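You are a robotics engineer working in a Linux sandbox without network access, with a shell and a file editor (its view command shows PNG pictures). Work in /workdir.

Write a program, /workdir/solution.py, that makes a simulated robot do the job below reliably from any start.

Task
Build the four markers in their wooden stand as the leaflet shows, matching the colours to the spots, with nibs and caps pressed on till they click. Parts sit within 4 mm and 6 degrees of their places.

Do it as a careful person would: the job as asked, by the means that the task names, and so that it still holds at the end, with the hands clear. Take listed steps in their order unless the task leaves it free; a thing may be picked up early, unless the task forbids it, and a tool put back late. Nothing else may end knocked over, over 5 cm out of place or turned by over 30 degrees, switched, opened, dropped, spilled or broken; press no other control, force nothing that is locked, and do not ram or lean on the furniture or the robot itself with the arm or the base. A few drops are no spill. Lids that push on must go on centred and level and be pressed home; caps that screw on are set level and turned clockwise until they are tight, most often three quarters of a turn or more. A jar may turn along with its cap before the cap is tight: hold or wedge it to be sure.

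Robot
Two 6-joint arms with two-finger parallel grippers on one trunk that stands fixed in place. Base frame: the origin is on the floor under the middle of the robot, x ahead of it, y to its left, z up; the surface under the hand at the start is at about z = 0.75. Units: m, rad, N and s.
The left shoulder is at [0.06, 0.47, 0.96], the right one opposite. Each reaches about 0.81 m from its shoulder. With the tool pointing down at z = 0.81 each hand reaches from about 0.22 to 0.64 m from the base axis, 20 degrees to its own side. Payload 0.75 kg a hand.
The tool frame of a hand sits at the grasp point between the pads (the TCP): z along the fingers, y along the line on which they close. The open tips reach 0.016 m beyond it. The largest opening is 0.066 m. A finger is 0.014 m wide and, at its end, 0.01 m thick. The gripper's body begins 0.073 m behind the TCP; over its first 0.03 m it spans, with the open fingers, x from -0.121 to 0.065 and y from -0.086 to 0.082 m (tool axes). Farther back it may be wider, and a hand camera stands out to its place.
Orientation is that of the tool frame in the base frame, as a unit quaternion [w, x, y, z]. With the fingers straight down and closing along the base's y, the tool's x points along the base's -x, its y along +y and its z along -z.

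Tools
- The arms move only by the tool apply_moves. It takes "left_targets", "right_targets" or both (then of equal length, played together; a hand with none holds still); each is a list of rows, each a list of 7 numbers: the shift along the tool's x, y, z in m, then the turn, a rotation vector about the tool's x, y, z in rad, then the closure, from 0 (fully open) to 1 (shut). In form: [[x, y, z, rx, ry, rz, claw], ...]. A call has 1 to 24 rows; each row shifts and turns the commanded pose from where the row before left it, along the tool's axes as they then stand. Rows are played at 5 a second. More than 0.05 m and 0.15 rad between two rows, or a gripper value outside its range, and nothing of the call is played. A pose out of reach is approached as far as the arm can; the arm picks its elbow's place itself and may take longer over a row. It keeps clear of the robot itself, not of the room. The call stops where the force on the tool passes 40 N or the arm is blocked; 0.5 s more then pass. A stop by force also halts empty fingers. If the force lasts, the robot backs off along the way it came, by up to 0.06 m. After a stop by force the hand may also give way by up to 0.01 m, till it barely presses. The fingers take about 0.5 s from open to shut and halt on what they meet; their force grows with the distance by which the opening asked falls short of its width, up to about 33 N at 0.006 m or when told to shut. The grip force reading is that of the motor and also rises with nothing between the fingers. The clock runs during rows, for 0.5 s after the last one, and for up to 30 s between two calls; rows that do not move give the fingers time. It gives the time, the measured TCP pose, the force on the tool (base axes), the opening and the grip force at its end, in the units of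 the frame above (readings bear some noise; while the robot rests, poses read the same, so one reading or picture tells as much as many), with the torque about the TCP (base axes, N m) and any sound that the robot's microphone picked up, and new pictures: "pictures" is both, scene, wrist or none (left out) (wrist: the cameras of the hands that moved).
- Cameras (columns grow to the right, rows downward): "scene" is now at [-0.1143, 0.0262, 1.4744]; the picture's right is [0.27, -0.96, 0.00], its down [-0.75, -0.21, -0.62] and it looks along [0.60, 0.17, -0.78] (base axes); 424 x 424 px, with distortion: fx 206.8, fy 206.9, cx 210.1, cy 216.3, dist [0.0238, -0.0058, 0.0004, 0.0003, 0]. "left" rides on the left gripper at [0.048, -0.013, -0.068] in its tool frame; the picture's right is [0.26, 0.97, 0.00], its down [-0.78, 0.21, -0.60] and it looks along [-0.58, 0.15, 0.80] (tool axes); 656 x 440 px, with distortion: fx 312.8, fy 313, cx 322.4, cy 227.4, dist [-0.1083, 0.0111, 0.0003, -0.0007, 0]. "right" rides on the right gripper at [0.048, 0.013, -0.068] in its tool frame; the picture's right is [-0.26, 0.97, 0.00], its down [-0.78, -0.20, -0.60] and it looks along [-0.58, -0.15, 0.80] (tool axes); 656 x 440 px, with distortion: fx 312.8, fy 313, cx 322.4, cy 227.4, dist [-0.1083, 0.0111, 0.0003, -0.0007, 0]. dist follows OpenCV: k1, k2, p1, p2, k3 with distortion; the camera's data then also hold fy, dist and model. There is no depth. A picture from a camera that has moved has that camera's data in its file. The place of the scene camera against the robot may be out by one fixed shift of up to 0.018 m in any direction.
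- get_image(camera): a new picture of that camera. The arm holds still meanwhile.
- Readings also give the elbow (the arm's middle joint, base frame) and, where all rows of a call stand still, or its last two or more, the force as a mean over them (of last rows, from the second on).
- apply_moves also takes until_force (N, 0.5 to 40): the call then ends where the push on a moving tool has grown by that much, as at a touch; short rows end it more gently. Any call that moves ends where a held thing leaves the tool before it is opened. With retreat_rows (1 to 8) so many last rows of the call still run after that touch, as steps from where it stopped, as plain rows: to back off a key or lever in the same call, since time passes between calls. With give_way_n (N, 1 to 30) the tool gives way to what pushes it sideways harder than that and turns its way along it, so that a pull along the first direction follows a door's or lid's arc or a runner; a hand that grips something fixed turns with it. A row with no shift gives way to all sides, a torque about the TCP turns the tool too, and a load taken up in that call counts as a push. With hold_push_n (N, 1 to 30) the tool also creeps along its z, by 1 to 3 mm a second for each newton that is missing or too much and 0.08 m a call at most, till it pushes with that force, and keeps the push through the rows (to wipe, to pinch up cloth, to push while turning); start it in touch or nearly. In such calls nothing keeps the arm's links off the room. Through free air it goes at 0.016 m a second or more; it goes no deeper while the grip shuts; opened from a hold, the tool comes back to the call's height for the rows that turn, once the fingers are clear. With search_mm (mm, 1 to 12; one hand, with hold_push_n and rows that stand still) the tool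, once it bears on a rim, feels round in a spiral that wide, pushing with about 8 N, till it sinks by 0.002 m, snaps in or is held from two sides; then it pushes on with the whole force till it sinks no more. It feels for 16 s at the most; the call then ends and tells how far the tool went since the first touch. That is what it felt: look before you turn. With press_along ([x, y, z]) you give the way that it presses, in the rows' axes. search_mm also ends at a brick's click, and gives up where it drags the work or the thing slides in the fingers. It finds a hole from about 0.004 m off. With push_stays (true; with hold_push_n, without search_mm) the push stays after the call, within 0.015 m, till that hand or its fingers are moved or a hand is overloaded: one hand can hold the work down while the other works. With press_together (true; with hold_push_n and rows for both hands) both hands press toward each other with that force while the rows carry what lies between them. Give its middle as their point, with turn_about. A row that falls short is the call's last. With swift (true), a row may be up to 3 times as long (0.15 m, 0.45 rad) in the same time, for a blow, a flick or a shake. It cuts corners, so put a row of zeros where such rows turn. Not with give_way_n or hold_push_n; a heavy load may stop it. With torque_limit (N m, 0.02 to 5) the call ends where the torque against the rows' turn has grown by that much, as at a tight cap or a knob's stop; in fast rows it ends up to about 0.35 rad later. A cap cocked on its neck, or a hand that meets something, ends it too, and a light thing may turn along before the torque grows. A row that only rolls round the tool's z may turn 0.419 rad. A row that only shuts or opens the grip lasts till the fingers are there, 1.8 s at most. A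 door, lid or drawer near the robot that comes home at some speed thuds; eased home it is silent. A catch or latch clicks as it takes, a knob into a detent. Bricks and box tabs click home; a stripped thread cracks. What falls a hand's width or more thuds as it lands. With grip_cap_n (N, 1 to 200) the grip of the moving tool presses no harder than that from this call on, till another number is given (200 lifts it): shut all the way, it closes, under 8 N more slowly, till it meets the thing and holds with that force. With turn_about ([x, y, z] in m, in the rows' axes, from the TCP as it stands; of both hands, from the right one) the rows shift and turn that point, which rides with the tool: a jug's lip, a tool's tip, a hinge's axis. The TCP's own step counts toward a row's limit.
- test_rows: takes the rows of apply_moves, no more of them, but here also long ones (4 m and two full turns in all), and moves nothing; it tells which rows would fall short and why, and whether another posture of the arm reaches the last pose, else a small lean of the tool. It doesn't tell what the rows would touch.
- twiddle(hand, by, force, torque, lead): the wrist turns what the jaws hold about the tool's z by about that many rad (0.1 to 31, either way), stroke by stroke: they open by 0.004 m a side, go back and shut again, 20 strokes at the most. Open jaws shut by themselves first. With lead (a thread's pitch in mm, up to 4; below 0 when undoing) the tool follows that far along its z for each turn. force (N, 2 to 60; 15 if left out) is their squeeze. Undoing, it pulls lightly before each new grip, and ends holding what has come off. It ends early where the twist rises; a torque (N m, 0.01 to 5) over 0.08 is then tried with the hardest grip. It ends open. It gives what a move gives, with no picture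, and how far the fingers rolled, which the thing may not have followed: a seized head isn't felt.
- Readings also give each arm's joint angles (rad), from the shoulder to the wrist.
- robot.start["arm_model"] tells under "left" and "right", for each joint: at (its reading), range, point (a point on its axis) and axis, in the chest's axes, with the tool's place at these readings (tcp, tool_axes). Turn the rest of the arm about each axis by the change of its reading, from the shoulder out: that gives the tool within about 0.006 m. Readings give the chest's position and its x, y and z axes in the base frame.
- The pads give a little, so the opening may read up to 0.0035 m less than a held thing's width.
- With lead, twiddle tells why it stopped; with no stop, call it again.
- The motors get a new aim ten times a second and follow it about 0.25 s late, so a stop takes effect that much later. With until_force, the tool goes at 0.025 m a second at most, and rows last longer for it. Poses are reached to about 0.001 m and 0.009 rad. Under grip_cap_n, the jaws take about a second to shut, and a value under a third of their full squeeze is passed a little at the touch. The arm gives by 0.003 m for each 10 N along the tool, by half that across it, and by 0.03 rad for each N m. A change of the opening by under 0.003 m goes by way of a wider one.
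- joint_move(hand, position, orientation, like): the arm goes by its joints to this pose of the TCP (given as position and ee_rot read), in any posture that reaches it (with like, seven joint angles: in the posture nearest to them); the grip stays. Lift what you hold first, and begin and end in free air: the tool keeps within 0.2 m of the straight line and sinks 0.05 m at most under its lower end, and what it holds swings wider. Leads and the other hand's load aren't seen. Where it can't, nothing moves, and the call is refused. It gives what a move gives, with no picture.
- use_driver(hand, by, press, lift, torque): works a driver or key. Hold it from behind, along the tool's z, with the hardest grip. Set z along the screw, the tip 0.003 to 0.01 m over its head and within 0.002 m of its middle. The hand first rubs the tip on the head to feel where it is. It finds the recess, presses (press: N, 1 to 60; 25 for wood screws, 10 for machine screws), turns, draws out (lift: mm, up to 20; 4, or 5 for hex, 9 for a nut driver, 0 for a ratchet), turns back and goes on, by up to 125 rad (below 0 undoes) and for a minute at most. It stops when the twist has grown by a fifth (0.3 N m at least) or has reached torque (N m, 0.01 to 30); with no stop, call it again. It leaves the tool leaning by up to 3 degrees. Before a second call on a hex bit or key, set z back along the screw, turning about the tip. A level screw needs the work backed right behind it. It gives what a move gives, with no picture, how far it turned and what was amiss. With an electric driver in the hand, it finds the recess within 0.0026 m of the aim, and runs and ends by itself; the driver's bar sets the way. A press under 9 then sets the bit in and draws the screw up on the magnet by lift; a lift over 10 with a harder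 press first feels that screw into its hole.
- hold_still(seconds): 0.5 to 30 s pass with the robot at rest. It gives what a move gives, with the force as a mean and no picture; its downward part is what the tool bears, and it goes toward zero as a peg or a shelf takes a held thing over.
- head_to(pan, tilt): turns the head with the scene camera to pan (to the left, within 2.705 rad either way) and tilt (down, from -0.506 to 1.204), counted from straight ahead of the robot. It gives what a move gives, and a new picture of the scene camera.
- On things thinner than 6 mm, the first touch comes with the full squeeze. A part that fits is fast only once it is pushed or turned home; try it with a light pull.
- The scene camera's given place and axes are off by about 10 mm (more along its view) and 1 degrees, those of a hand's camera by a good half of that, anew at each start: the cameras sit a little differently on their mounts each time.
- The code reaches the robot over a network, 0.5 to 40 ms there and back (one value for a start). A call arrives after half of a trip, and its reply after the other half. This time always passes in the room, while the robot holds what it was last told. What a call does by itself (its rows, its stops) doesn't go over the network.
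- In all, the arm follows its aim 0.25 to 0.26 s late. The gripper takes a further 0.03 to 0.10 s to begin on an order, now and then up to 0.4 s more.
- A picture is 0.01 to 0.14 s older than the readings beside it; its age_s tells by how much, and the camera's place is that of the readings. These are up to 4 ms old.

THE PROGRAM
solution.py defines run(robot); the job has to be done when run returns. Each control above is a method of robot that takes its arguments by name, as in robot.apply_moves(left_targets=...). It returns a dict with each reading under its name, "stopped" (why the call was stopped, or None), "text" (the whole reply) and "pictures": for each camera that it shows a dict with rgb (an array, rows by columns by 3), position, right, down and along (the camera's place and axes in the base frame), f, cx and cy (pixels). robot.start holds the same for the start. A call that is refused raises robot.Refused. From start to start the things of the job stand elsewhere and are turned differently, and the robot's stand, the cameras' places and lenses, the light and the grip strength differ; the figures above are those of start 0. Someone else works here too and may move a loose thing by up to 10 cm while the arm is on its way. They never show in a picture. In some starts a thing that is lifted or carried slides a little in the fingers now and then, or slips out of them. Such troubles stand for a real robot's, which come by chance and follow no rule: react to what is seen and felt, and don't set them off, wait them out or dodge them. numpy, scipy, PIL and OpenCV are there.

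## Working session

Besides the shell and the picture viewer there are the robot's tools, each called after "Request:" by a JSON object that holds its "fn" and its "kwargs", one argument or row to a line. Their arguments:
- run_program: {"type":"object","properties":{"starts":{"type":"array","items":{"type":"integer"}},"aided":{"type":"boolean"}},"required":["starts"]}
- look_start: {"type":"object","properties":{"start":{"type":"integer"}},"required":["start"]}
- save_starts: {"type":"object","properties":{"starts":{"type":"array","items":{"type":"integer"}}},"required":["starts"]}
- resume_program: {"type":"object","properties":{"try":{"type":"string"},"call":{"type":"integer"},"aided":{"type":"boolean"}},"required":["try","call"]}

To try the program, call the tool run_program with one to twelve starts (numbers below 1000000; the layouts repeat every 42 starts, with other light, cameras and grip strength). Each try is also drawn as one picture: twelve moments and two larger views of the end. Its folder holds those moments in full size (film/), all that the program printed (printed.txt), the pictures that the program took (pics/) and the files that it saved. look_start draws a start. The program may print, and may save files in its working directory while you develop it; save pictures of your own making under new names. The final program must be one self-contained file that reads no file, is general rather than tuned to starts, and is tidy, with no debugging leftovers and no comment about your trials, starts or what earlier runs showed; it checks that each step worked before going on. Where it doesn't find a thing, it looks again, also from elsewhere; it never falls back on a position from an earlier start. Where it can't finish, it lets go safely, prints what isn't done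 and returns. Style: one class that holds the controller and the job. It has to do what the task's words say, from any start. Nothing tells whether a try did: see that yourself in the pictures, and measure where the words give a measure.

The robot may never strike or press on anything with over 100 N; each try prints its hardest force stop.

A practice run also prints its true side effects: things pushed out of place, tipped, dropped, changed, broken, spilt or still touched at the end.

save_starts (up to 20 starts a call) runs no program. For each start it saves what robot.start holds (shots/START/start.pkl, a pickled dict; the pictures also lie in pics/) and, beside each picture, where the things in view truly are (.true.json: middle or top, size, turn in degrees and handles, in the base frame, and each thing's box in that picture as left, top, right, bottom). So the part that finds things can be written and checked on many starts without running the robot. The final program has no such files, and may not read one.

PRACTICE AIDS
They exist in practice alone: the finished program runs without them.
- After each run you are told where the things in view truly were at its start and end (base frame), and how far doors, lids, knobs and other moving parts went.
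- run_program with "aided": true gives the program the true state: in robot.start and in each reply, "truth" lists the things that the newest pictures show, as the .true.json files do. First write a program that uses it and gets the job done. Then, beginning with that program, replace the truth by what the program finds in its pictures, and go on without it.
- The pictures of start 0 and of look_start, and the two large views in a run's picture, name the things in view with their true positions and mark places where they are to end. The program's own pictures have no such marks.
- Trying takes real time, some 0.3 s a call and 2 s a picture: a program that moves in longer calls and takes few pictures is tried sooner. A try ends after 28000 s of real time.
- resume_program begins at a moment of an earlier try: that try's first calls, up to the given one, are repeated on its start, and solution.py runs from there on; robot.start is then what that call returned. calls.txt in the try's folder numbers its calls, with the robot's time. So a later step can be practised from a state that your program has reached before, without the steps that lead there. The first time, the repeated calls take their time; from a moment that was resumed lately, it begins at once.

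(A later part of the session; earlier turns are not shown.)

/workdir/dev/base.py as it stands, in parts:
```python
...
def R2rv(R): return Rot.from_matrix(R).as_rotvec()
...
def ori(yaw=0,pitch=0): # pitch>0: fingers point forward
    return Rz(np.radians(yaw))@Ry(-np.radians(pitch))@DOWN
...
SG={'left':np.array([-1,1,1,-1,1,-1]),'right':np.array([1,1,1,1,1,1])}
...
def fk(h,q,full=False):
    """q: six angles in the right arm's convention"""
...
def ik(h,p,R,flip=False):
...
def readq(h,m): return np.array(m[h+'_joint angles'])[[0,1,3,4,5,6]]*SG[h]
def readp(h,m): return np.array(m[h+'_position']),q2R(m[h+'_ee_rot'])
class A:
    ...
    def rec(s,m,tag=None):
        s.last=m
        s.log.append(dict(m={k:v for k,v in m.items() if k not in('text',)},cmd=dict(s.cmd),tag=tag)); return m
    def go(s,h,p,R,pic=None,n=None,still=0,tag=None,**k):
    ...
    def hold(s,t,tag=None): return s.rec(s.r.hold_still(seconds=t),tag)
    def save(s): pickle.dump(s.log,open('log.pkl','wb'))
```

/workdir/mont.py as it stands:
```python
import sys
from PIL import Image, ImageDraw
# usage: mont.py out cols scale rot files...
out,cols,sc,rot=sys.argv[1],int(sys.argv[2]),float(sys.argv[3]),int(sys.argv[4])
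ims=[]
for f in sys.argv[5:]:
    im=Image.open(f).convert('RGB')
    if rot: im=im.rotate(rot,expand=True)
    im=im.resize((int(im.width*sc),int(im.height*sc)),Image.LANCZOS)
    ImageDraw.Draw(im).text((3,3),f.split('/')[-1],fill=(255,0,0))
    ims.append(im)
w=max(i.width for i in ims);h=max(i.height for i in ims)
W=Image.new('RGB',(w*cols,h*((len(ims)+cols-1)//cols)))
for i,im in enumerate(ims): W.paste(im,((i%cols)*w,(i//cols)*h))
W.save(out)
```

```bash
cd /workdir; python3 - <<'E'
import sys; sys.path.insert(0,'/workdir/dev')
from base import *
np.set_printoptions(precision=2,suppress=True,linewidth=200)
L=pickle.load(open('runs/006_start4/log.pkl','rb')); h='left'
for e in L[24:32]:
    m=e['m']; print(m['t'],m['stopped'],m['left_force'],m.get('left_mean force'),m['left_ft_torque'],[k for k in m if k not in L[8]['m']],m['left_joint angles'])
d=pickle.load(open('shots/4/start.pkl','rb')); print(d['left_joint angles'],d['right_joint angles'])
Q=np.array([readq(h,e['m']) for e in L])
for j in range(6):
    print(j,[round(abs(np.mean(np.exp(2j*np.pi*np.unique(Q[:,j])/st))),2) for st in (0.001534,0.002,0.003068)])
E=np.array([np.r_[readp(h,e['m'])[0]-fk(h,readq(h,e['m']))[0],R2rv(readp(h,e['m'])[1]@fk(h,readq(h,e['m']))[1].T)] for e in L])*1000
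print(E.mean(0),E.std(0))
print([k for k in L[8]['m']])
E
sed -n 26,30p runs/006_start4/calls.txt
```

```text
42.0 None [1.4, -0.5, -5.0] [2.08, -0.06, -4.85] [0.28, 0.19, -0.07] [] [0.597, -0.12, 0.0, 2.042, 0.075, 0.606, 0.045]
43.2 None [1.9, -2.4, -2.9] [1.5, -1.48, -3.7] [-0.18, -0.12, 0.06] [] [0.597, -0.122, 0.0, 2.04, 0.072, 0.613, 0.035]
44.3 None [6.3, -4.2, 2.1] [4.93, -3.91, 0.2] [-0.17, -0.18, 0.04] [] [0.588, -0.122, 0.0, 2.04, 0.068, 0.621, 0.014]
46.3 None [-6.2, 1.8, -4.8] [0.3, -0.67, 0.24] [-0.13, -0.22, -0.01] [] [0.586, -0.122, 0.0, 2.042, 0.045, 0.649, 0.016]
47.5 None [-1.9, 0.0, -1.9] [-0.49, -0.45, -0.7] [-0.16, -0.14, -0.02] [] [0.579, -0.122, 0.0, 2.042, 0.042, 0.66, -0.003]
48.6 None [1.6, -2.0, 3.3] [1.53, -2.15, 2.98] [-0.17, -0.19, 0.02] [] [0.576, -0.122, 0.0, 2.044, 0.03, 0.661, -0.003]
49.8 None [0.8, 0.1, 3.7] [-0.8, -0.33, 2.83] [0.02, 0.07, 0.02] [] [0.571, -0.119, 0.0, 2.049, 0.021, 0.679, -0.017]
50.9 None [1.0, -1.0, 3.4] [0.29, -1.18, 3.61] [-0.18, -0.15, 0.05] [] [0.564, -0.108, 0.0, 2.053, -0.002, 0.698, -0.026]
[1.045, 0.218, 0.0, 1.204, 0.002, 1.733, 1.044] [0.922, 0.374, 0.0, 1.274, 0.0, 1.508, 0.92]
0 [np.float64(0.04), np.float64(0.0), np.float64(0.1)]
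1 [np.float64(0.03), np.float64(0.11), np.float64(0.14)]
2 [np.float64(0.14), np.float64(0.15), np.float64(0.06)]
3 [np.float64(0.26), np.float64(0.2), np.float64(0.1)]
4 [np.float64(0.08), np.float64(0.09), np.float64(0.15)]
5 [np.float64(0.04), np.float64(0.0), np.float64(0.1)]
[-0.19  0.22 -0.05 -0.35 -0.83  0.95] [0.77 0.64 0.81 1.09 1.6  1.37]
['stopped', 't', 'left_position', 'left_ee_rot', 'left_force', 'left_mean force', 'left_ft_torque', 'left_width', 'left_grasp_force', 'left_joint angles', 'left_elbow', 'right_position', 'right_ee_rot', 'right_force', 'right_mean force', 'right_ft_torque', 'right_width', 'right_grasp_force', 'right_joint angles', 'right_elbow', "left joints allow a turn about the tool's z of", 'chest position', 'chest axes', 'head pan, tilt', 'pictures']
26 43.2 s apply_moves
27 44.3 s apply_moves
28 46.3 s apply_moves
29 47.5 s apply_moves
30 48.6 s apply_moves
```

```bash
cd /workdir; sed -i "s/for k,v in m.items() if k not in('text',)/for k,v in m.items()/" dev/base.py; cat dev/base.py > solution.py; cat >> solution.py <<'E'
def run(robot):
    a=A(robot); h='left'
    p0=np.array([0.40,0.25,0.98]);R=ori(-33,30)
    a.go(h,p0,R,tag='go')
    for i in range(8): a.go(h,p0,R,tag='zero')
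    for i in range(6):
        a.go(h,p0+[0,0,.03],R,tag='up',still=2)
        a.go(h,p0,R,tag='dn',still=2)
    for i in range(5):
        a.go(h,p0+[0,0,.03],R,tag='up',still=2)
        a.go(h,p0,R,tag='dnslow',still=2,n=10)
    for i in range(8): a.go(h,p0,R,tag='zero')
    for i in range(20): a.go(h,p0-[0,0,.001*(i+1)],R,tag='step')
    for i in range(3):
        m=robot.joint_move(hand=h,position=list(p0),orientation=[float(x) for x in Rot.from_matrix(R).as_quat()[[3,0,1,2]]]); a.cmd[h]=(p0,R); a.rec(m,'jm')
        a.go(h,p0+[0,0,.03],R,tag='up',still=2)
        a.go(h,p0,R,tag='dn',still=2)
        a.go(h,p0+[0,0,.03],R,tag='up',still=2)
    a.save()
E
cat > dev/show.py <<'E'
import sys; sys.path.insert(0,'/workdir/dev')
from base import *
np.set_printoptions(precision=1,suppress=True,linewidth=200,formatter={'float':'{:5.1f}'.format})
L=pickle.load(open(sys.argv[1]+'/log.pkl','rb')); h=sys.argv[2]; t=0
for e in L:
    m=e['m']; q=readq(h,m); qc=ik(h,*e['cmd'][h]); p,R,J,_,_=fk(h,q,True)
    W=np.r_[m[h+'_force'],m[h+'_ft_torque']]
    print('%-6s %4.1f'%(e['tag'],m['t']-t),'err',(q-qc)*1000,'perr',(p-e['cmd'][h][0])*1000,'F',W[:3],m['stopped'] or '',[l for l in m['text'].split('\n') if not l.startswith(('left','right','chest','head','t:'))] or ''); t=m['t']
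E
```

```text
(no output)
```

Request:
{"fn": "run_program", "kwargs": {
  "starts": [4]
}}

```text
start 4: the program ran to its end; ended at 81 s after 71 calls; force stops 0; side effects: none; picture: runs/007_start4/film.png
truly, at the start (base frame, m): marker stand middle [0.363, 0.125, 0.768], turned 93.0 degrees; orange marker barrel middle [0.359, 0.33, 0.775], turned -95.0 degrees; orange ink cartridge middle [0.42, -0.105, 0.802], turned -90.0 degrees; purple marker barrel middle [0.361, 0.416, 0.775], turned -90.0 degrees; purple ink cartridge middle [0.42, -0.205, 0.802], turned -90.0 degrees; green marker barrel middle [0.362, 0.275, 0.775], turned -90.0 degrees; green ink cartridge middle [0.42, -0.055, 0.802], turned -90.0 degrees; blue marker barrel middle [0.362, 0.375, 0.775], turned -90.0 degrees; blue ink cartridge middle [0.42, -0.155, 0.802], turned -90.0 degrees; marker nib middle [0.36, -0.055, 0.797], turned -90.0 degrees; orange round cap middle [0.3, -0.205, 0.789], turned -90.0 degrees; marker nib middle [0.36, -0.105, 0.797], turned -90.0 degrees; purple round cap middle [0.3, -0.155, 0.789], turned -90.0 degrees; marker nib middle [0.36, -0.155, 0.797], turned -90.0 degrees; green round cap middle [0.3, -0.105, 0.789], turned -90.0 degrees; marker nib middle [0.36, -0.205, 0.797], turned -90.0 degrees
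truly, at the end (base frame, m): marker stand middle [0.363, 0.125, 0.768], turned 93.0 degrees; orange marker barrel middle [0.359, 0.33, 0.775], turned -95.0 degrees; orange ink cartridge middle [0.42, -0.105, 0.802], turned -90.0 degrees; purple marker barrel middle [0.361, 0.416, 0.775], turned -90.0 degrees; purple ink cartridge middle [0.42, -0.205, 0.802], turned -90.0 degrees; green marker barrel middle [0.362, 0.275, 0.775], turned -90.0 degrees; green ink cartridge middle [0.42, -0.055, 0.802], turned -90.0 degrees; blue marker barrel middle [0.362, 0.375, 0.775], turned -90.0 degrees; blue ink cartridge middle [0.42, -0.155, 0.802], turned -90.0 degrees; marker nib middle [0.36, -0.055, 0.797], turned -90.0 degrees; orange round cap middle [0.3, -0.205, 0.789], turned -90.0 degrees; marker nib middle [0.36, -0.105, 0.797], turned -90.0 degrees; purple round cap middle [0.3, -0.155, 0.789], turned -90.0 degrees; marker nib middle [0.36, -0.155, 0.797], turned -90.0 degrees; green round cap middle [0.3, -0.105, 0.789], turned -90.0 degrees; marker nib middle [0.36, -0.205, 0.797], turned -90.0 degrees
```

```bash
cd /workdir; python3 dev/show.py $(ls -d runs/* | tail -1) left
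```

```text
go      2.2 err [ -7.2  15.9  -4.6  -5.2  11.8  -6.3] perr [ -2.3  -2.8  -5.8] F [  9.6  -6.7   0.2]  
zero    0.7 err [ -2.2  13.9  -1.6 -12.2   8.8  -0.3] perr [ -2.0  -1.6  -5.8] F [  9.1  -7.4   1.9]  
zero    0.8 err [ -2.2  13.9   0.4 -12.2   8.8  -0.3] perr [ -2.5  -1.3  -6.6] F [  9.7  -7.7   0.5]  
zero    0.7 err [ -2.2  13.9   0.4 -12.2   6.8  -0.3] perr [ -2.2  -1.5  -6.4] F [  8.3  -7.3   0.8]  
zero    0.8 err [ -2.2  13.9   0.4 -12.2   6.8  -0.3] perr [ -2.2  -1.5  -6.4] F [  8.4  -6.1   0.6]  
zero    0.7 err [ -0.2  11.9   0.4 -12.2   6.8  -0.3] perr [ -1.8  -0.8  -5.6] F [  7.6  -6.6   1.1]  
zero    0.8 err [ -0.2  11.9   2.4 -12.2   6.8  -0.3] perr [ -2.3  -0.5  -6.3] F [  7.5  -6.6   0.4]  
zero    0.7 err [ -0.2  11.9   2.4 -12.2   6.8  -0.3] perr [ -2.3  -0.5  -6.3] F [  7.2  -5.5  -0.3]  
zero    0.8 err [ -0.2  11.9   2.4 -12.2   6.8  -0.3] perr [ -2.3  -0.5  -6.3] F [  7.3  -5.6   0.6]  
up      1.3 err [ -0.2  20.8  11.7 -12.4  -0.5  -0.0] perr [ -2.7  -0.4 -12.8] F [  1.2  -0.4  -7.5]  
dn      1.4 err [ -0.2  -9.1  -6.6 -12.2   8.8   1.7] perr [ -0.7  -1.4   5.3] F [  0.9  -1.7   6.0]  
up      1.3 err [  1.8  20.8   7.7 -12.4   2.5   2.0] perr [ -1.8  -0.0 -11.6] F [ -1.0  -1.1  -6.8]  
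dn      1.4 err [  1.8  -9.1 -11.6 -14.2  11.8   5.7] perr [  0.3  -1.5   7.0] F [  0.4  -1.2   6.4]  
up      1.3 err [  1.8  22.8   7.7 -14.4  -0.5   6.0] perr [ -1.5  -0.6 -12.1] F [  0.3  -0.5  -8.1]  
dn      1.3 err [  1.8  -9.1  -8.6 -14.2   8.8   5.7] perr [  0.0  -1.3   6.1] F [  1.0   0.6   5.0]  
up      1.4 err [  1.8  16.8   9.7 -14.4   2.5   6.0] perr [ -2.6   0.1 -10.7] F [ -0.7   0.0  -7.7]  
dn      1.3 err [  1.8  -5.1  -8.6 -14.2   6.8   5.7] perr [  0.4  -1.5   4.7] F [  1.7  -1.5   5.6]  
up      1.4 err [  1.8  18.8   7.7 -14.4   2.5   6.0] perr [ -2.0  -0.2 -10.8] F [  0.3  -0.5  -8.0]  
dn      1.3 err [  1.8  -5.1 -11.6 -14.2   8.8   5.7] perr [  0.8  -1.8   5.6] F [  0.1  -1.7   6.7]  
up      1.4 err [  4.8  20.8   7.7 -15.4   1.5   7.0] perr [ -1.2   0.5 -11.5] F [  0.0  -0.3  -7.4]  
dn      1.3 err [  2.8  -9.1  -6.6 -14.2   8.8   6.7] perr [ -0.2  -0.6   5.4] F [  1.9   0.4   5.8]  
up      1.4 err [  2.8  22.8   4.7 -12.4   2.5   6.0] perr [ -0.9  -0.2 -11.3] F [  0.8   0.2  -6.4]  
dnslow  2.9 err [  2.8  -7.1 -11.6 -12.2  11.8   5.7] perr [  0.7  -0.9   6.1] F [  1.8  -1.6   4.8]  
up      1.4 err [  2.8  22.8   7.7 -12.4   1.5   6.0] perr [ -1.4   0.2 -12.3] F [  0.0   0.2  -7.6]  
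dnslow  2.9 err [  2.8  -5.1 -11.6 -14.2   8.8   5.7] perr [  1.0  -1.5   5.6] F [  1.3  -1.2   5.4]  
up      1.4 err [  2.8  23.8   0.7 -12.4   4.5   6.0] perr [ -0.2  -0.6 -10.3] F [ -0.5  -0.3  -7.1]  
dnslow  2.9 err [  2.8  -7.1 -11.6 -14.2  11.8   5.7] perr [  0.6  -1.1   6.1] F [  1.3  -1.7   6.8]  
up      1.4 err [  2.8  18.8   7.7 -14.4   4.5   6.0] perr [ -2.1   0.3 -11.0] F [ -1.0  -0.3  -7.7]  
dnslow  2.9 err [  2.8  -7.1  -8.6 -14.2   8.8   5.7] perr [  0.3  -1.0   5.3] F [  1.7  -0.8   6.1]  
up      1.4 err [  4.8  20.8   5.7 -14.4   4.5   7.0] perr [ -1.2   0.7 -11.0] F [ -0.6  -1.7  -7.9]  
dnslow  2.9 err [  4.8  -9.1  -8.6 -15.2   9.8   8.7] perr [  0.5  -0.3   6.0] F [  2.2  -0.5   6.2]  
zero    0.7 err [  4.8  -9.1  -8.6 -15.2   9.8   8.7] perr [  0.5  -0.3   6.0] F [  1.9   0.0   5.2]  
zero    0.8 err [  4.8  -9.1  -8.6 -15.2   9.8   8.7] perr [  0.5  -0.3   6.0] F [  0.8   0.5   4.9]  
zero    0.7 err [  4.8  -7.1  -8.6 -15.2   8.8   8.7] perr [  0.7  -0.4   5.3] F [  0.5  -0.6   5.1]  
zero    0.8 err [  4.8  -7.1  -6.6 -15.2   8.8   8.7] perr [  0.2  -0.1   4.5] F [  1.6   0.8   4.2]  
zero    0.7 err [  4.8  -7.1  -6.6 -15.2   8.8   8.7] perr [  0.2  -0.1   4.5] F [  1.4   0.1   4.9]  
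zero    0.8 err [  4.8  -7.1  -6.6 -15.2   8.8   8.7] perr [  0.2  -0.1   4.5] F [  0.2   0.6   4.3]  
zero    0.7 err [  4.8  -7.1  -6.6 -15.2   8.8   8.7] perr [  0.2  -0.1   4.5] F [  1.4  -0.2   3.4]  
zero    0.8 err [  4.8  -7.1  -4.6 -15.2   8.8   8.7] perr [ -0.3   0.2   3.8] F [  1.1   0.1   4.1]  
step    0.7 err [  4.8  -8.4  -6.8 -15.2   8.2   8.7] perr [  0.3  -0.2   5.2] F [  1.6  -1.5   5.4]  
step    0.8 err [  4.8  -9.7  -8.0 -15.2   8.7   8.7] perr [  0.5  -0.3   6.1] F [  1.4  -0.3   5.5]  
step    0.7 err [  4.8  -9.0 -10.2 -15.2  10.2   8.7] perr [  0.8  -0.5   6.5] F [  1.3  -0.3   5.6]  
step    0.8 err [  4.8  -8.3  -8.4 -15.2   9.7   8.7] perr [  0.5  -0.3   5.6] F [  0.8  -0.2   6.2]  
step    0.7 err [  2.8  -8.6 -10.5 -15.2  12.1   8.6] perr [  0.2  -1.0   6.3] F [  2.5  -1.1   5.2]  
step    0.8 err [  2.8  -6.0 -10.7 -14.2   9.6   6.6] perr [  0.8  -1.2   5.5] F [  2.1  -0.4   6.1]  
step    0.7 err [  2.8  -5.3  -9.8 -14.2   8.1   6.6] perr [  0.8  -1.2   5.0] F [  2.2  -0.3   5.6]  
step    0.8 err [  2.8  -5.7  -7.9 -14.2   6.6   6.6] perr [  0.6  -1.1   4.6] F [  3.0   0.2   5.4]  
step    0.7 err [  2.8  -7.1 -10.0 -14.1  10.1   6.6] perr [  0.6  -1.1   5.6] F [  2.1   0.2   4.6]  
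step    0.7 err [  2.8  -6.4 -11.1 -14.1   8.6   6.6] perr [  1.1  -1.4   5.9] F [  1.2  -0.3   6.1]  
step    0.8 err [  2.8  -7.8 -11.2 -14.1  10.1   6.6] perr [  0.9  -1.3   6.4] F [  1.8  -1.2   5.2]  
step    0.7 err [  2.8  -7.3  -8.3 -14.1   8.5   6.6] perr [  0.5  -0.9   5.2] F [  1.1  -0.5   5.9]  
step    0.8 err [  2.8  -3.7 -10.4 -15.1   7.0   6.6] perr [  1.2  -1.5   4.7] F [  1.4  -1.5   4.7]  
step    0.7 err [  2.8  -5.1  -8.4 -15.1  10.5   6.6] perr [  0.2  -0.9   4.2] F [  1.8  -1.5   5.2]  
step    0.8 err [  2.8  -4.6 -10.5 -15.1  10.0   6.5] perr [  0.8  -1.3   4.8] F [  0.9  -0.5   5.3]  
step    0.7 err [  2.8  -6.0  -7.5 -15.1  10.5   6.5] perr [ -0.0  -0.7   4.2] F [  2.4  -2.3   6.2]  
step    0.8 err [  2.8  -6.5  -9.6 -15.1   8.0   6.5] perr [  0.9  -1.3   5.4] F [  2.1  -0.2   6.0]  
step    0.7 err [  2.8  -8.0  -7.6 -15.1   8.5   6.5] perr [  0.3  -0.9   5.2] F [  1.9  -0.6   4.8]  
step    0.8 err [  2.8  -9.5  -8.6 -15.1   8.0   6.5] perr [  0.7  -1.1   6.2] F [  1.8  -0.9   5.8]  
step    0.7 err [  2.8  -5.0  -8.6 -15.0   6.6   6.5] perr [  0.9  -1.3   4.6] F [  1.2  -1.4   5.1]  
jm      0.8 err [  2.8  22.9  14.4 -12.2  -4.2  12.7] perr [ -2.8   1.4 -14.2] F [ -2.5   2.2  -7.0]  
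up      1.4 err [  2.8  29.8  11.7  -7.4   4.5   9.0] perr [ -2.2   1.5 -16.9] F [ -1.3   1.4  -7.4]  
dn      1.3 err [  2.8  -0.1  -3.6  -7.2  11.8   8.7] perr [ -0.7   0.7   0.3] F [  1.0  -0.3   6.6]  
up      1.4 err [  2.8  32.8   7.7  -7.4   4.5   9.0] perr [ -1.2   0.9 -16.6] F [ -0.3  -0.4  -7.6]  
jm      0.9 err [  2.8   1.9  -6.6  -7.2  11.8   8.7] perr [  0.0   0.2   0.6] F [  0.3  -1.8   5.3]  
up      1.3 err [  2.8  29.8  11.7  -1.4   2.5   6.0] perr [ -1.4   2.0 -16.7] F [  0.2   1.6  -6.5]  
dn      1.3 err [  1.8   1.9  -3.6  -1.2   8.8   5.7] perr [ -0.1   0.7  -0.3] F [  1.9  -0.3   5.9]  
up      1.4 err [ -0.2  32.8  11.7  -0.4  -0.5   2.0] perr [ -1.5   0.8 -17.7] F [  0.9   1.5  -8.0]  
jm      0.8 err [ -0.2   3.9  -4.6  -0.2   8.8   1.7] perr [ -0.2  -0.0  -0.7] F [  1.3  -1.3   3.9]  
up      1.4 err [ -0.2  29.8  16.7  -0.4  -2.5   2.0] perr [ -2.4   1.4 -18.2] F [ -0.6  -0.4  -7.8]  
dn      1.3 err [ -0.2   1.9  -1.6  -0.2   4.8   1.7] perr [ -0.3   0.1  -0.6] F [  1.3  -0.9   5.3]  
up      1.4 err [ -0.2  30.8  14.7  -1.4  -2.5   4.0] perr [ -2.0   0.9 -17.8] F [ -0.5  -1.3  -7.1]  
```

```bash
cd /workdir; cat >> dev/base.py <<'E'
LIM=np.array([[-3.05,3.05],[-1.81,1.22],[0.035,3.1],[-3.05,3.05],[-1.83,2.19],[-3.05,3.05]])
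def best_ik(h,p,R):
    c=[q for q in (ik(h,p,R,f) for f in(False,True)) if q is not None and np.all((q>LIM[:,0])&(q<LIM[:,1]))]
    return min(c,key=lambda q:abs(q[3])) if c else None
def quat(R): return [float(x) for x in Rot.from_matrix(R).as_quat()[[3,0,1,2]]]
def jm(a,h,p,R,tag=None):
    q=best_ik(h,p,R)
    if q is None: print('unreachable',h,p); return None
    like=[float(x) for x in np.insert(q*SG[h],2,0)]
    t=time.time()
    try: m=a.r.joint_move(hand=h,position=[float(x) for x in p],orientation=quat(R),like=like)
    except a.r.Refused as e: print('refused',e); return None
    a.cmd[h]=(np.array(p),R); dt=m['t']-a.last['t']; a.rec(m,tag)
    print('jm',h,np.array(p),'dq',(readq(h,m)-q)*1000,'dt %.1f real %.1f'%(dt,time.time()-t),m['stopped'] or '')
    return m
CAMP={'left':np.array([0.0472,-0.0127,-0.0683]),'right':np.array([0.0472,0.0127,-0.0683])}
E
cat dev/base.py > solution.py; cat >> solution.py <<'E'
def run(robot):
    a=A(robot)
    T=robot.start['truth']
    st=np.array([t for t in T if 'stand' in t['name']][0]['centre'])+[0,0,.018]
    rk=np.mean([t['centre'] for t in T if 'cartr' in t['name']],0)+[-.06,0,-.01]
    tr=np.mean([t['centre'] for t in T if 'barrel' in t['name']],0)
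    def view(h,pt,dist,yaw,tilt,off=18):
        R=ori(yaw,tilt); d=R@[-np.sin(np.radians(off)),0,np.cos(np.radians(off))]
        p=pt-d*dist-R@CAMP[h]
        if p[2]<0.835: p[2]=0.835
        if jm(a,h,p,R,'jm'):
            a.hold(.5); t=time.time(); a.rec(robot.get_image(camera=h),'pic'); print('pic real %.1f'%(time.time()-t))
    jm(a,'right',[0.3,-0.35,1.0],ori(20,0))
    for dist,yaw,tilt in[(.25,0,0),(.18,-45,0),(.18,-90,0),(.18,45,0),(.2,-45,20),(.2,-10,20),(.2,-80,20),(.2,-70,40),(.2,-20,40),(.25,-50,55),(.14,0,0)]:
        view('left',st,dist,yaw,tilt)
    for dist,yaw,tilt in[(.2,0,0),(.15,0,-20),(.15,-60,20),(.16,0,40)]: view('left',tr,dist,yaw,tilt)
    for dist,yaw,tilt in[(.25,-60,30),(.22,-70,45)]: view('left',rk,dist,yaw,tilt)
    jm(a,'left',[0.3,0.42,1.0],ori(-20,0))
    for dist,yaw,tilt in[(.25,0,0),(.2,45,0),(.2,90,0),(.2,45,20),(.2,10,30),(.2,80,30),(.22,50,45),(.17,0,0)]: view('right',rk,dist,yaw,tilt)
    for dist,yaw,tilt in[(.25,50,0),(.2,60,20),(.2,30,30),(.2,90,30),(.22,60,45)]: view('right',st,dist,yaw,tilt)
    # the left gripper as the right camera sees it
    jm(a,'right',[0.35,-0.15,1.0],ori(90,55))
    for yaw,tilt in[(0,0),(-90,0),(90,0),(-45,0),(0,90)]:
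        if jm(a,'left',[0.35+(.1 if tilt else 0),0.1,0.95+(.08 if tilt else 0)],ori(yaw,tilt)): a.hold(.5); a.rec(robot.get_image(camera='right'),'grip')
    a.save()
E
```

```text
(no output)
```

Request:
{"fn": "run_program", "kwargs": {
  "starts": [5],
  "aided": true
}}

```text
start 5: the program crashed; ended at 5 s after 5 calls; force stops 0; side effects: none; picture: runs/008_start5/film.png
truly, at the start (base frame, m): marker stand middle [0.367, 0.113, 0.768], turned 45.0 degrees; orange marker barrel middle [0.363, 0.335, 0.775], turned -92.0 degrees; orange ink cartridge middle [0.42, -0.105, 0.802], turned -90.0 degrees; purple marker barrel middle [0.354, 0.436, 0.775], turned -91.0 degrees; purple ink cartridge middle [0.42, -0.205, 0.802], turned -90.0 degrees; green marker barrel middle [0.36, 0.282, 0.775], turned -93.0 degrees; green ink cartridge middle [0.42, -0.055, 0.802], turned -90.0 degrees; blue marker barrel middle [0.362, 0.375, 0.775], turned -90.0 degrees; blue ink cartridge middle [0.42, -0.155, 0.802], turned -90.0 degrees; marker nib middle [0.36, -0.055, 0.797], turned -90.0 degrees; orange round cap middle [0.3, -0.205, 0.789], turned -90.0 degrees; marker nib middle [0.36, -0.105, 0.797], turned -90.0 degrees; purple round cap middle [0.3, -0.155, 0.789], turned -90.0 degrees; marker nib middle [0.36, -0.155, 0.797], turned -90.0 degrees; green round cap middle [0.3, -0.105, 0.789], turned -90.0 degrees; marker nib middle [0.36, -0.205, 0.797], turned -90.0 degrees
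truly, at the end (base frame, m): marker stand middle [0.367, 0.113, 0.768], turned 45.0 degrees; orange marker barrel middle [0.363, 0.335, 0.775], turned -92.0 degrees; orange ink cartridge middle [0.42, -0.105, 0.802], turned -90.0 degrees; purple marker barrel middle [0.354, 0.436, 0.775], turned -91.0 degrees; purple ink cartridge middle [0.42, -0.205, 0.802], turned -90.0 degrees; green marker barrel middle [0.36, 0.282, 0.775], turned -93.0 degrees; green ink cartridge middle [0.42, -0.055, 0.802], turned -90.0 degrees; blue marker barrel middle [0.362, 0.375, 0.775], turned -90.0 degrees; blue ink cartridge middle [0.42, -0.155, 0.802], turned -90.0 degrees; marker nib middle [0.36, -0.055, 0.797], turned -90.0 degrees; orange round cap middle [0.3, -0.205, 0.789], turned -90.0 degrees; marker nib middle [0.36, -0.105, 0.797], turned -90.0 degrees; purple round cap middle [0.3, -0.155, 0.789], turned -90.0 degrees; marker nib middle [0.36, -0.155, 0.797], turned -90.0 degrees; green round cap middle [0.3, -0.105, 0.789], turned -90.0 degrees; marker nib middle [0.36, -0.205, 0.797], turned -90.0 degrees
jm right [ 0.3  -0.35  1.  ] dq [ 5.3524 27.5222 -8.6036 -2.      8.4888  7.4182] dt 1.7 real 1.3 
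jm left [0.3369 0.1257 0.9555] dq [ 3.3944  2.3182 -1.8482 -2.      5.9373  5.3944] dt 1.1 real 0.8 
pic real 1.4
Traceback (most recent call last):
  File "solution.py", line 91, in run
    view('left',st,dist,yaw,tilt)
    ~~~~^^^^^^^^^^^^^^^^^^^^^^^^^
  File "solution.py", line 87, in view
    if jm(a,h,p,R,'jm'):
       ~~^^^^^^^^^^^^^^
  File "solution.py", line 73, in jm
    a.cmd[h]=(np.array(p),R); dt=m['t']-a.last['t']; a.rec(m,tag)
                                        ~~~~~~^^^^^
KeyError: 't'
```

```bash
cd /workdir; R=$(ls -d runs/* | tail -1); cat $R/printed.txt | grep -v "^pic real 1\.[0-3]" | cut -c1-150; ls $R/pics/*.png | wc -l; python3 mont.py /tmp/m1.png 3 1 0 $(ls $R/pics/*.png | tail -5)
```

```text
jm right [ 0.3  -0.35  1.  ] dq [ 5.3524 27.5222 -8.6036 -2.      8.4888  7.4182] dt 1.7 real 1.3 
jm left [0.3369 0.1257 0.9555] dq [ 3.3944  2.3182 -1.8482 -2.      5.9373  5.3944] dt 1.1 real 0.8 
pic real 1.4
Traceback (most recent call last):
  File "solution.py", line 91, in run
    view('left',st,dist,yaw,tilt)
    ~~~~^^^^^^^^^^^^^^^^^^^^^^^^^
  File "solution.py", line 87, in view
    if jm(a,h,p,R,'jm'):
       ~~^^^^^^^^^^^^^^
  File "solution.py", line 73, in jm
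    a.cmd[h]=(np.array(p),R); dt=m['t']-a.last['t']; a.rec(m,tag)
                                        ~~~~~~^^^^^
KeyError: 't'
4
```

View /tmp/m1.png

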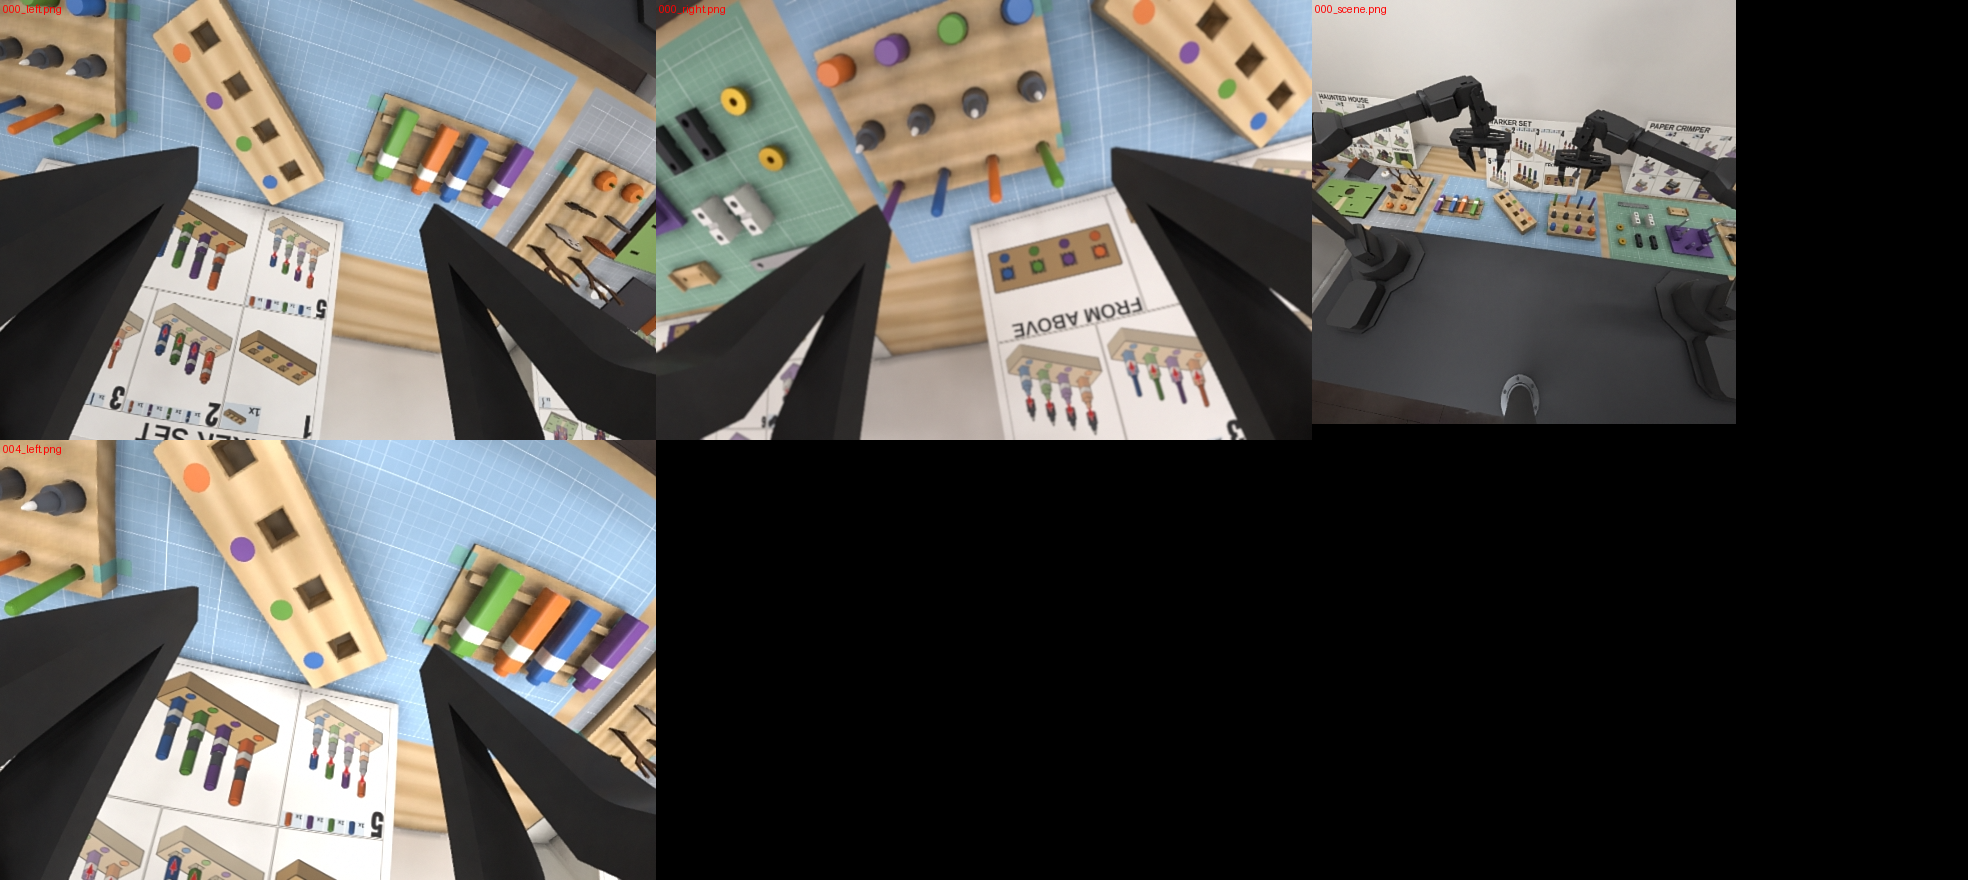

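```bash
cd /workdir; sed -i "s/^        s.last=m$/        m={**s.last,'pictures':{},**m}; s.last=m/" dev/base.py solution.py
```

```text
(no output)
```

Request:
{"fn": "run_program", "kwargs": {
  "starts": [5,9],
  "aided": true
}}

```text
start 5: the program ran to its end; ended at 107 s after 105 calls; force stops 0; side effects: none; picture: runs/009_start5/film.png
truly, at the start (base frame, m): marker stand middle [0.367, 0.113, 0.768], turned 45.0 degrees; orange marker barrel middle [0.363, 0.335, 0.775], turned -92.0 degrees; orange ink cartridge middle [0.42, -0.105, 0.802], turned -90.0 degrees; purple marker barrel middle [0.354, 0.436, 0.775], turned -91.0 degrees; purple ink cartridge middle [0.42, -0.205, 0.802], turned -90.0 degrees; green marker barrel middle [0.36, 0.282, 0.775], turned -93.0 degrees; green ink cartridge middle [0.42, -0.055, 0.802], turned -90.0 degrees; blue marker barrel middle [0.362, 0.375, 0.775], turned -90.0 degrees; blue ink cartridge middle [0.42, -0.155, 0.802], turned -90.0 degrees; marker nib middle [0.36, -0.055, 0.797], turned -90.0 degrees; orange round cap middle [0.3, -0.205, 0.789], turned -90.0 degrees; marker nib middle [0.36, -0.105, 0.797], turned -90.0 degrees; purple round cap middle [0.3, -0.155, 0.789], turned -90.0 degrees; marker nib middle [0.36, -0.155, 0.797], turned -90.0 degrees; green round cap middle [0.3, -0.105, 0.789], turned -90.0 degrees; marker nib middle [0.36, -0.205, 0.797], turned -90.0 degrees
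truly, at the end (base frame, m): marker stand middle [0.367, 0.113, 0.768], turned 45.0 degrees; orange marker barrel middle [0.363, 0.335, 0.775], turned -92.0 degrees; orange ink cartridge middle [0.42, -0.105, 0.802], turned -90.0 degrees; purple marker barrel middle [0.354, 0.436, 0.775], turned -91.0 degrees; purple ink cartridge middle [0.42, -0.205, 0.802], turned -90.0 degrees; green marker barrel middle [0.36, 0.282, 0.775], turned -93.0 degrees; green ink cartridge middle [0.42, -0.055, 0.802], turned -90.0 degrees; blue marker barrel middle [0.362, 0.375, 0.775], turned -90.0 degrees; blue ink cartridge middle [0.42, -0.155, 0.802], turned -90.0 degrees; marker nib middle [0.36, -0.055, 0.797], turned -90.0 degrees; orange round cap middle [0.3, -0.205, 0.789], turned -90.0 degrees; marker nib middle [0.36, -0.105, 0.797], turned -90.0 degrees; purple round cap middle [0.3, -0.155, 0.789], turned -90.0 degrees; marker nib middle [0.36, -0.155, 0.797], turned -90.0 degrees; green round cap middle [0.3, -0.105, 0.789], turned -90.0 degrees; marker nib middle [0.36, -0.205, 0.797], turned -90.0 degrees

pic real 1.3
jm left [0.3041 0.3697 0.8378] dq [ 8.9772 19.396  -4.7996 14.8815 10.9573  0.7084] dt 1.9 real 1.3 
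pic real 1.8
jm left [ 0.3156 -0.0277  0.9237] dq [ 4.0216  5.2337 15.0437 -8.0005 -2.6079  9.3818] dt 2.2 real 1.6 
pic real 1.1
jm left [ 0.3328 -0.0182  0.877 ] dq [ -3.5113   7.7825  -4.8108  27.8781   7.3178 -24.7132] dt 1.7 real 1.2 
pic real 1.4
jm left [0.3  0.42 1.  ] dq [-5.6046 22.8798 -1.2298 -0.     -7.2427  1.3295] dt 2.1 real 1.3 
jm right [ 0.3299 -0.1427  0.9615] dq [-3.1358  2.6601 15.0005  2.      1.7467 -8.1358] dt 1.3 real 0.9 
pic real 1.4
jm right [ 0.3587 -0.1493  0.9139] dq [ 3.0318  2.2199  0.2228  0.     -1.0354  6.43  ] dt 1.4 real 1.0 
pic real 1.5
jm right [ 0.3727 -0.1446  0.9139] dq [0.7068 8.309  9.9588 0.     1.1396 8.5032] dt 1.3 real 1.0 
pic real 1.5
jm right [ 0.3298 -0.1782  0.9016] dq [ -3.7561  35.6709  -8.7165   6.2986  12.9805 -14.4847] dt 1.5 real 1.0 
pic real 1.9
jm right [ 0.2897 -0.1553  0.8903] dq [-4.7587  2.5857 -1.291   3.7124 -3.9506 -2.1919] dt 1.7 real 1.4 
pic real 1.5
jm right [ 0.3597 -0.2047  0.8903] dq [  4.9979   3.5197   7.9862 -16.9696   2.8453  18.6802] dt 2.8 real 1.8 
pic real 1.5
jm right [ 0.2962 -0.2258  0.877 ] dq [-3.0505 25.2431 -6.2274  5.6507  7.5694 -2.6732] dt 2.0 real 1.4 
pic real 1.3
jm right [ 0.3547 -0.1427  0.8854] dq [-1.8173  7.1655 12.9194 -5.     -2.6776 -1.8173] dt 2.3 real 1.6 
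pic real 1.4
unreachable right [0.3574 0.0818 0.9555]
jm right [0.3503 0.0587 0.8956] dq [-3.3762  7.0921 14.3275  2.7888  7.9379  3.0399] dt 1.3 real 1.0 
pic real 1.3
jm right [0.3096 0.0652 0.8843] dq [-3.4936 46.995   0.5086  8.2728 -0.9687 -9.325 ] dt 1.4 real 1.2 
pic real 1.7
jm right [0.3797 0.0394 0.8843] dq [  5.0139  19.9909   7.8011 -16.0805   4.6874  14.1446] dt 2.1 real 1.5 
pic real 1.4
jm right [0.3208 0.0076 0.871 ] dq [ -4.2847  43.1759  -7.8001  77.0656   8.4842 -79.9888] dt 1.7 real 1.2 
pic real 1.5
jm right [ 0.35 -0.15  1.  ] dq [ 4.3599 30.7078 -3.5819 -9.4066 -9.3943  5.5619] dt 2.4 real 1.6 
jm left [0.35 0.1  0.95] dq [ 4.0218  4.4789 15.0885 -2.     -1.16    5.0218] dt 1.5 real 0.9 
jm left [0.35 0.1  0.95] dq [ 0.0218  5.4789 11.0885 -0.     -1.16   -4.7745] dt 1.9 real 1.3 
jm left [0.35 0.1  0.95] dq [ 0.0218  9.4789  6.0885 -0.     -1.16    3.8182] dt 3.0 real 2.1 
jm left [0.35 0.1  0.95] dq [ 0.0218  9.4789  6.0885 -0.     -1.16   -3.3763] dt 2.4 real 1.7 
jm left [0.45 0.1  1.03] dq [ 2.755  11.7873 -4.6268 -6.7302  9.3564 -2.5989] dt 3.6 real 2.5

start 9: the program ran to its end; ended at 107 s after 105 calls; force stops 0; side effects: none; picture: runs/009_start9/film.png
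truly, at the start (base frame, m): marker stand middle [0.394, 0.144, 0.768], turned 28.0 degrees; orange marker barrel middle [0.362, 0.375, 0.775], turned -90.0 degrees; orange ink cartridge middle [0.42, -0.055, 0.802], turned -90.0 degrees; purple marker barrel middle [0.362, 0.475, 0.775], turned -90.0 degrees; purple ink cartridge middle [0.42, -0.155, 0.802], turned -90.0 degrees; green marker barrel middle [0.356, 0.33, 0.775], turned -93.0 degrees; green ink cartridge middle [0.42, -0.005, 0.802], turned -90.0 degrees; blue marker barrel middle [0.357, 0.416, 0.775], turned -94.0 degrees; blue ink cartridge middle [0.42, -0.105, 0.802], turned -90.0 degrees; marker nib middle [0.36, -0.005, 0.797], turned -90.0 degrees; orange round cap middle [0.3, -0.155, 0.789], turned -90.0 degrees; marker nib middle [0.36, -0.055, 0.797], turned -90.0 degrees; purple round cap middle [0.3, -0.105, 0.789], turned -90.0 degrees; marker nib middle [0.36, -0.105, 0.797], turned -90.0 degrees; green round cap middle [0.3, -0.055, 0.789], turned -90.0 degrees; marker nib middle [0.36, -0.155, 0.797], turned -90.0 degrees
truly, at the end (base frame, m): marker stand middle [0.394, 0.144, 0.768], turned 28.0 degrees; orange marker barrel middle [0.362, 0.375, 0.775], turned -90.0 degrees; orange ink cartridge middle [0.42, -0.055, 0.802], turned -90.0 degrees; purple marker barrel middle [0.362, 0.475, 0.775], turned -90.0 degrees; purple ink cartridge middle [0.42, -0.155, 0.802], turned -90.0 degrees; green marker barrel middle [0.356, 0.33, 0.775], turned -93.0 degrees; green ink cartridge middle [0.417, -0.008, 0.802], turned -89.0 degrees; blue marker barrel middle [0.357, 0.416, 0.775], turned -94.0 degrees; blue ink cartridge middle [0.42, -0.105, 0.802], turned -90.0 degrees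; marker nib middle [0.36, -0.005, 0.797], turned -90.0 degrees; orange round cap middle [0.3, -0.155, 0.789], turned -90.0 degrees; marker nib middle [0.36, -0.055, 0.797], turned -90.0 degrees; purple round cap middle [0.3, -0.105, 0.789], turned -90.0 degrees; marker nib middle [0.36, -0.105, 0.797], turned -90.0 degrees; green round cap middle [0.3, -0.055, 0.789], turned -90.0 degrees; marker nib middle [0.36, -0.155, 0.797], turned -90.0 degrees

pic real 1.3
jm left [0.3036 0.4117 0.8378] dq [  0.2965  21.988   -5.5666 -16.4291   7.5159  13.6005] dt 1.9 real 1.3 
pic real 1.8
jm left [0.3156 0.0223 0.9237] dq [ 4.193   2.7373 16.8424 -2.3754 -5.5881  4.6541] dt 2.1 real 1.4 
pic real 1.2
jm left [0.3328 0.0318 0.877 ] dq [-1.99    5.2368 -5.1906 -5.4202  4.1357  4.4492] dt 2.2 real 1.5 
pic real 1.1
jm left [0.3  0.42 1.  ] dq [-5.6046 25.8798 -1.2298 -0.     -5.2427 -0.6705] dt 2.2 real 1.3 
jm right [ 0.3299 -0.0927  0.9615] dq [-3.765   1.8632 16.4161  2.     -3.8719 -8.765 ] dt 1.5 real 1.1 
pic real 1.7
jm right [ 0.3587 -0.0993  0.9139] dq [ 4.3881  2.7782 -0.8792 -2.      2.5083  9.7863] dt 1.4 real 0.9 
pic real 1.4
jm right [ 0.3727 -0.0946  0.9139] dq [ 3.7368  3.8744 14.8985  0.     -3.3656  5.5331] dt 1.3 real 1.0 
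pic real 1.4
jm right [ 0.3298 -0.1282  0.9016] dq [-2.37   42.9688 -7.6286  5.386   8.6405 -9.3339] dt 1.4 real 1.1 
pic real 1.5
jm right [ 0.2897 -0.1053  0.8903] dq [ -5.1946   3.1571  -3.1144  15.0815  -3.0787 -10.6353] dt 1.7 real 1.2 
pic real 1.8
jm right [ 0.3597 -0.1547  0.8903] dq [  4.847   35.4368  -1.1796 -16.8695   1.9694  14.6232] dt 2.7 real 1.8 
pic real 1.7
jm right [ 0.2962 -0.1758  0.877 ] dq [ -8.2807  31.5536  -7.0891 -32.2218  14.9709  27.8631] dt 1.5 real 1.2 
pic real 1.5
jm right [ 0.3547 -0.0927  0.8854] dq [-3.7555  3.5902 16.88    2.     -8.0629 -8.7555] dt 2.2 real 1.5 
pic real 1.7
unreachable right [0.3844 0.1128 0.9555]
jm right [0.3773 0.0897 0.8956] dq [-1.9753  7.5657 13.9836 -1.7624  2.9097  6.5396] dt 1.7 real 1.1 
pic real 1.6
jm right [0.3366 0.0962 0.8843] dq [-1.927  58.9025 -8.4247  5.6344 10.5911 -7.6218] dt 1.3 real 1.0 
pic real 1.5
jm right [0.4067 0.0704 0.8843] dq [ 3.9522 11.8323  9.3833 -7.3971  2.3382  5.5978] dt 1.9 real 1.4 
pic real 1.4
jm right [0.3478 0.0386 0.871 ] dq [ -2.5864  49.7349  -6.3505   9.6213   8.1751 -10.067 ] dt 1.7 real 1.3 
pic real 1.1
jm right [ 0.35 -0.15  1.  ] dq [ 4.3599 36.7078 -3.5819 -9.4066 -7.3943  2.5619] dt 2.1 real 1.2 
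jm left [0.35 0.1  0.95] dq [ 2.0218  4.4789 15.0885 -0.      1.84    4.0218] dt 1.7 real 1.2 
jm left [0.35 0.1  0.95] dq [ 2.0218  5.4789  8.0885  2.     -1.16   -8.7745] dt 1.9 real 1.4 
jm left [0.35 0.1  0.95] dq [ 0.0218  9.4789  6.0885 -2.     -0.16    5.8182] dt 3.0 real 2.0 
jm left [0.35 0.1  0.95] dq [ 0.0218  9.4789  4.0885 -0.     -0.16   -3.3763] dt 2.4 real 1.7 
jm left [0.45 0.1  1.03] dq [ 2.755  14.7873 -2.6268 -2.7302 13.3564  1.4011] dt 3.7 real 2.4
```

```bash
cd /workdir; ls runs; R=$(ls -d runs/* | tail -1); cat $R/printed.txt | grep -v "^pic real 1\.[0-5]" | cut -c1-150 | tail -22; ls $R/pics/*.png | wc -l; python3 mont.py /tmp/m1.png 3 1 180 $(ls $R/pics/*.png | tail -5)
```

```text
002_start1
005_start4
006_start4
007_start4
008_start5
009_start5
009_start9
jm right [ 0.3587 -0.0993  0.9139] dq [ 4.3881  2.7782 -0.8792 -2.      2.5083  9.7863] dt 1.4 real 0.9 
jm right [ 0.3727 -0.0946  0.9139] dq [ 3.7368  3.8744 14.8985  0.     -3.3656  5.5331] dt 1.3 real 1.0 
jm right [ 0.3298 -0.1282  0.9016] dq [-2.37   42.9688 -7.6286  5.386   8.6405 -9.3339] dt 1.4 real 1.1 
jm right [ 0.2897 -0.1053  0.8903] dq [ -5.1946   3.1571  -3.1144  15.0815  -3.0787 -10.6353] dt 1.7 real 1.2 
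pic real 1.8
jm right [ 0.3597 -0.1547  0.8903] dq [  4.847   35.4368  -1.1796 -16.8695   1.9694  14.6232] dt 2.7 real 1.8 
pic real 1.7
jm right [ 0.2962 -0.1758  0.877 ] dq [ -8.2807  31.5536  -7.0891 -32.2218  14.9709  27.8631] dt 1.5 real 1.2 
jm right [ 0.3547 -0.0927  0.8854] dq [-3.7555  3.5902 16.88    2.     -8.0629 -8.7555] dt 2.2 real 1.5 
pic real 1.7
unreachable right [0.3844 0.1128 0.9555]
jm right [0.3773 0.0897 0.8956] dq [-1.9753  7.5657 13.9836 -1.7624  2.9097  6.5396] dt 1.7 real 1.1 
pic real 1.6
jm right [0.3366 0.0962 0.8843] dq [-1.927  58.9025 -8.4247  5.6344 10.5911 -7.6218] dt 1.3 real 1.0 
jm right [0.4067 0.0704 0.8843] dq [ 3.9522 11.8323  9.3833 -7.3971  2.3382  5.5978] dt 1.9 real 1.4 
jm right [0.3478 0.0386 0.871 ] dq [ -2.5864  49.7349  -6.3505   9.6213   8.1751 -10.067 ] dt 1.7 real 1.3 
jm right [ 0.35 -0.15  1.  ] dq [ 4.3599 36.7078 -3.5819 -9.4066 -7.3943  2.5619] dt 2.1 real 1.2 
jm left [0.35 0.1  0.95] dq [ 2.0218  4.4789 15.0885 -0.      1.84    4.0218] dt 1.7 real 1.2 
jm left [0.35 0.1  0.95] dq [ 2.0218  5.4789  8.0885  2.     -1.16   -8.7745] dt 1.9 real 1.4 
jm left [0.35 0.1  0.95] dq [ 0.0218  9.4789  6.0885 -2.     -0.16    5.8182] dt 3.0 real 2.0 
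jm left [0.35 0.1  0.95] dq [ 0.0218  9.4789  4.0885 -0.     -0.16   -3.3763] dt 2.4 real 1.7 
jm left [0.45 0.1  1.03] dq [ 2.755  14.7873 -2.6268 -2.7302 13.3564  1.4011] dt 3.7 real 2.4 
37
```

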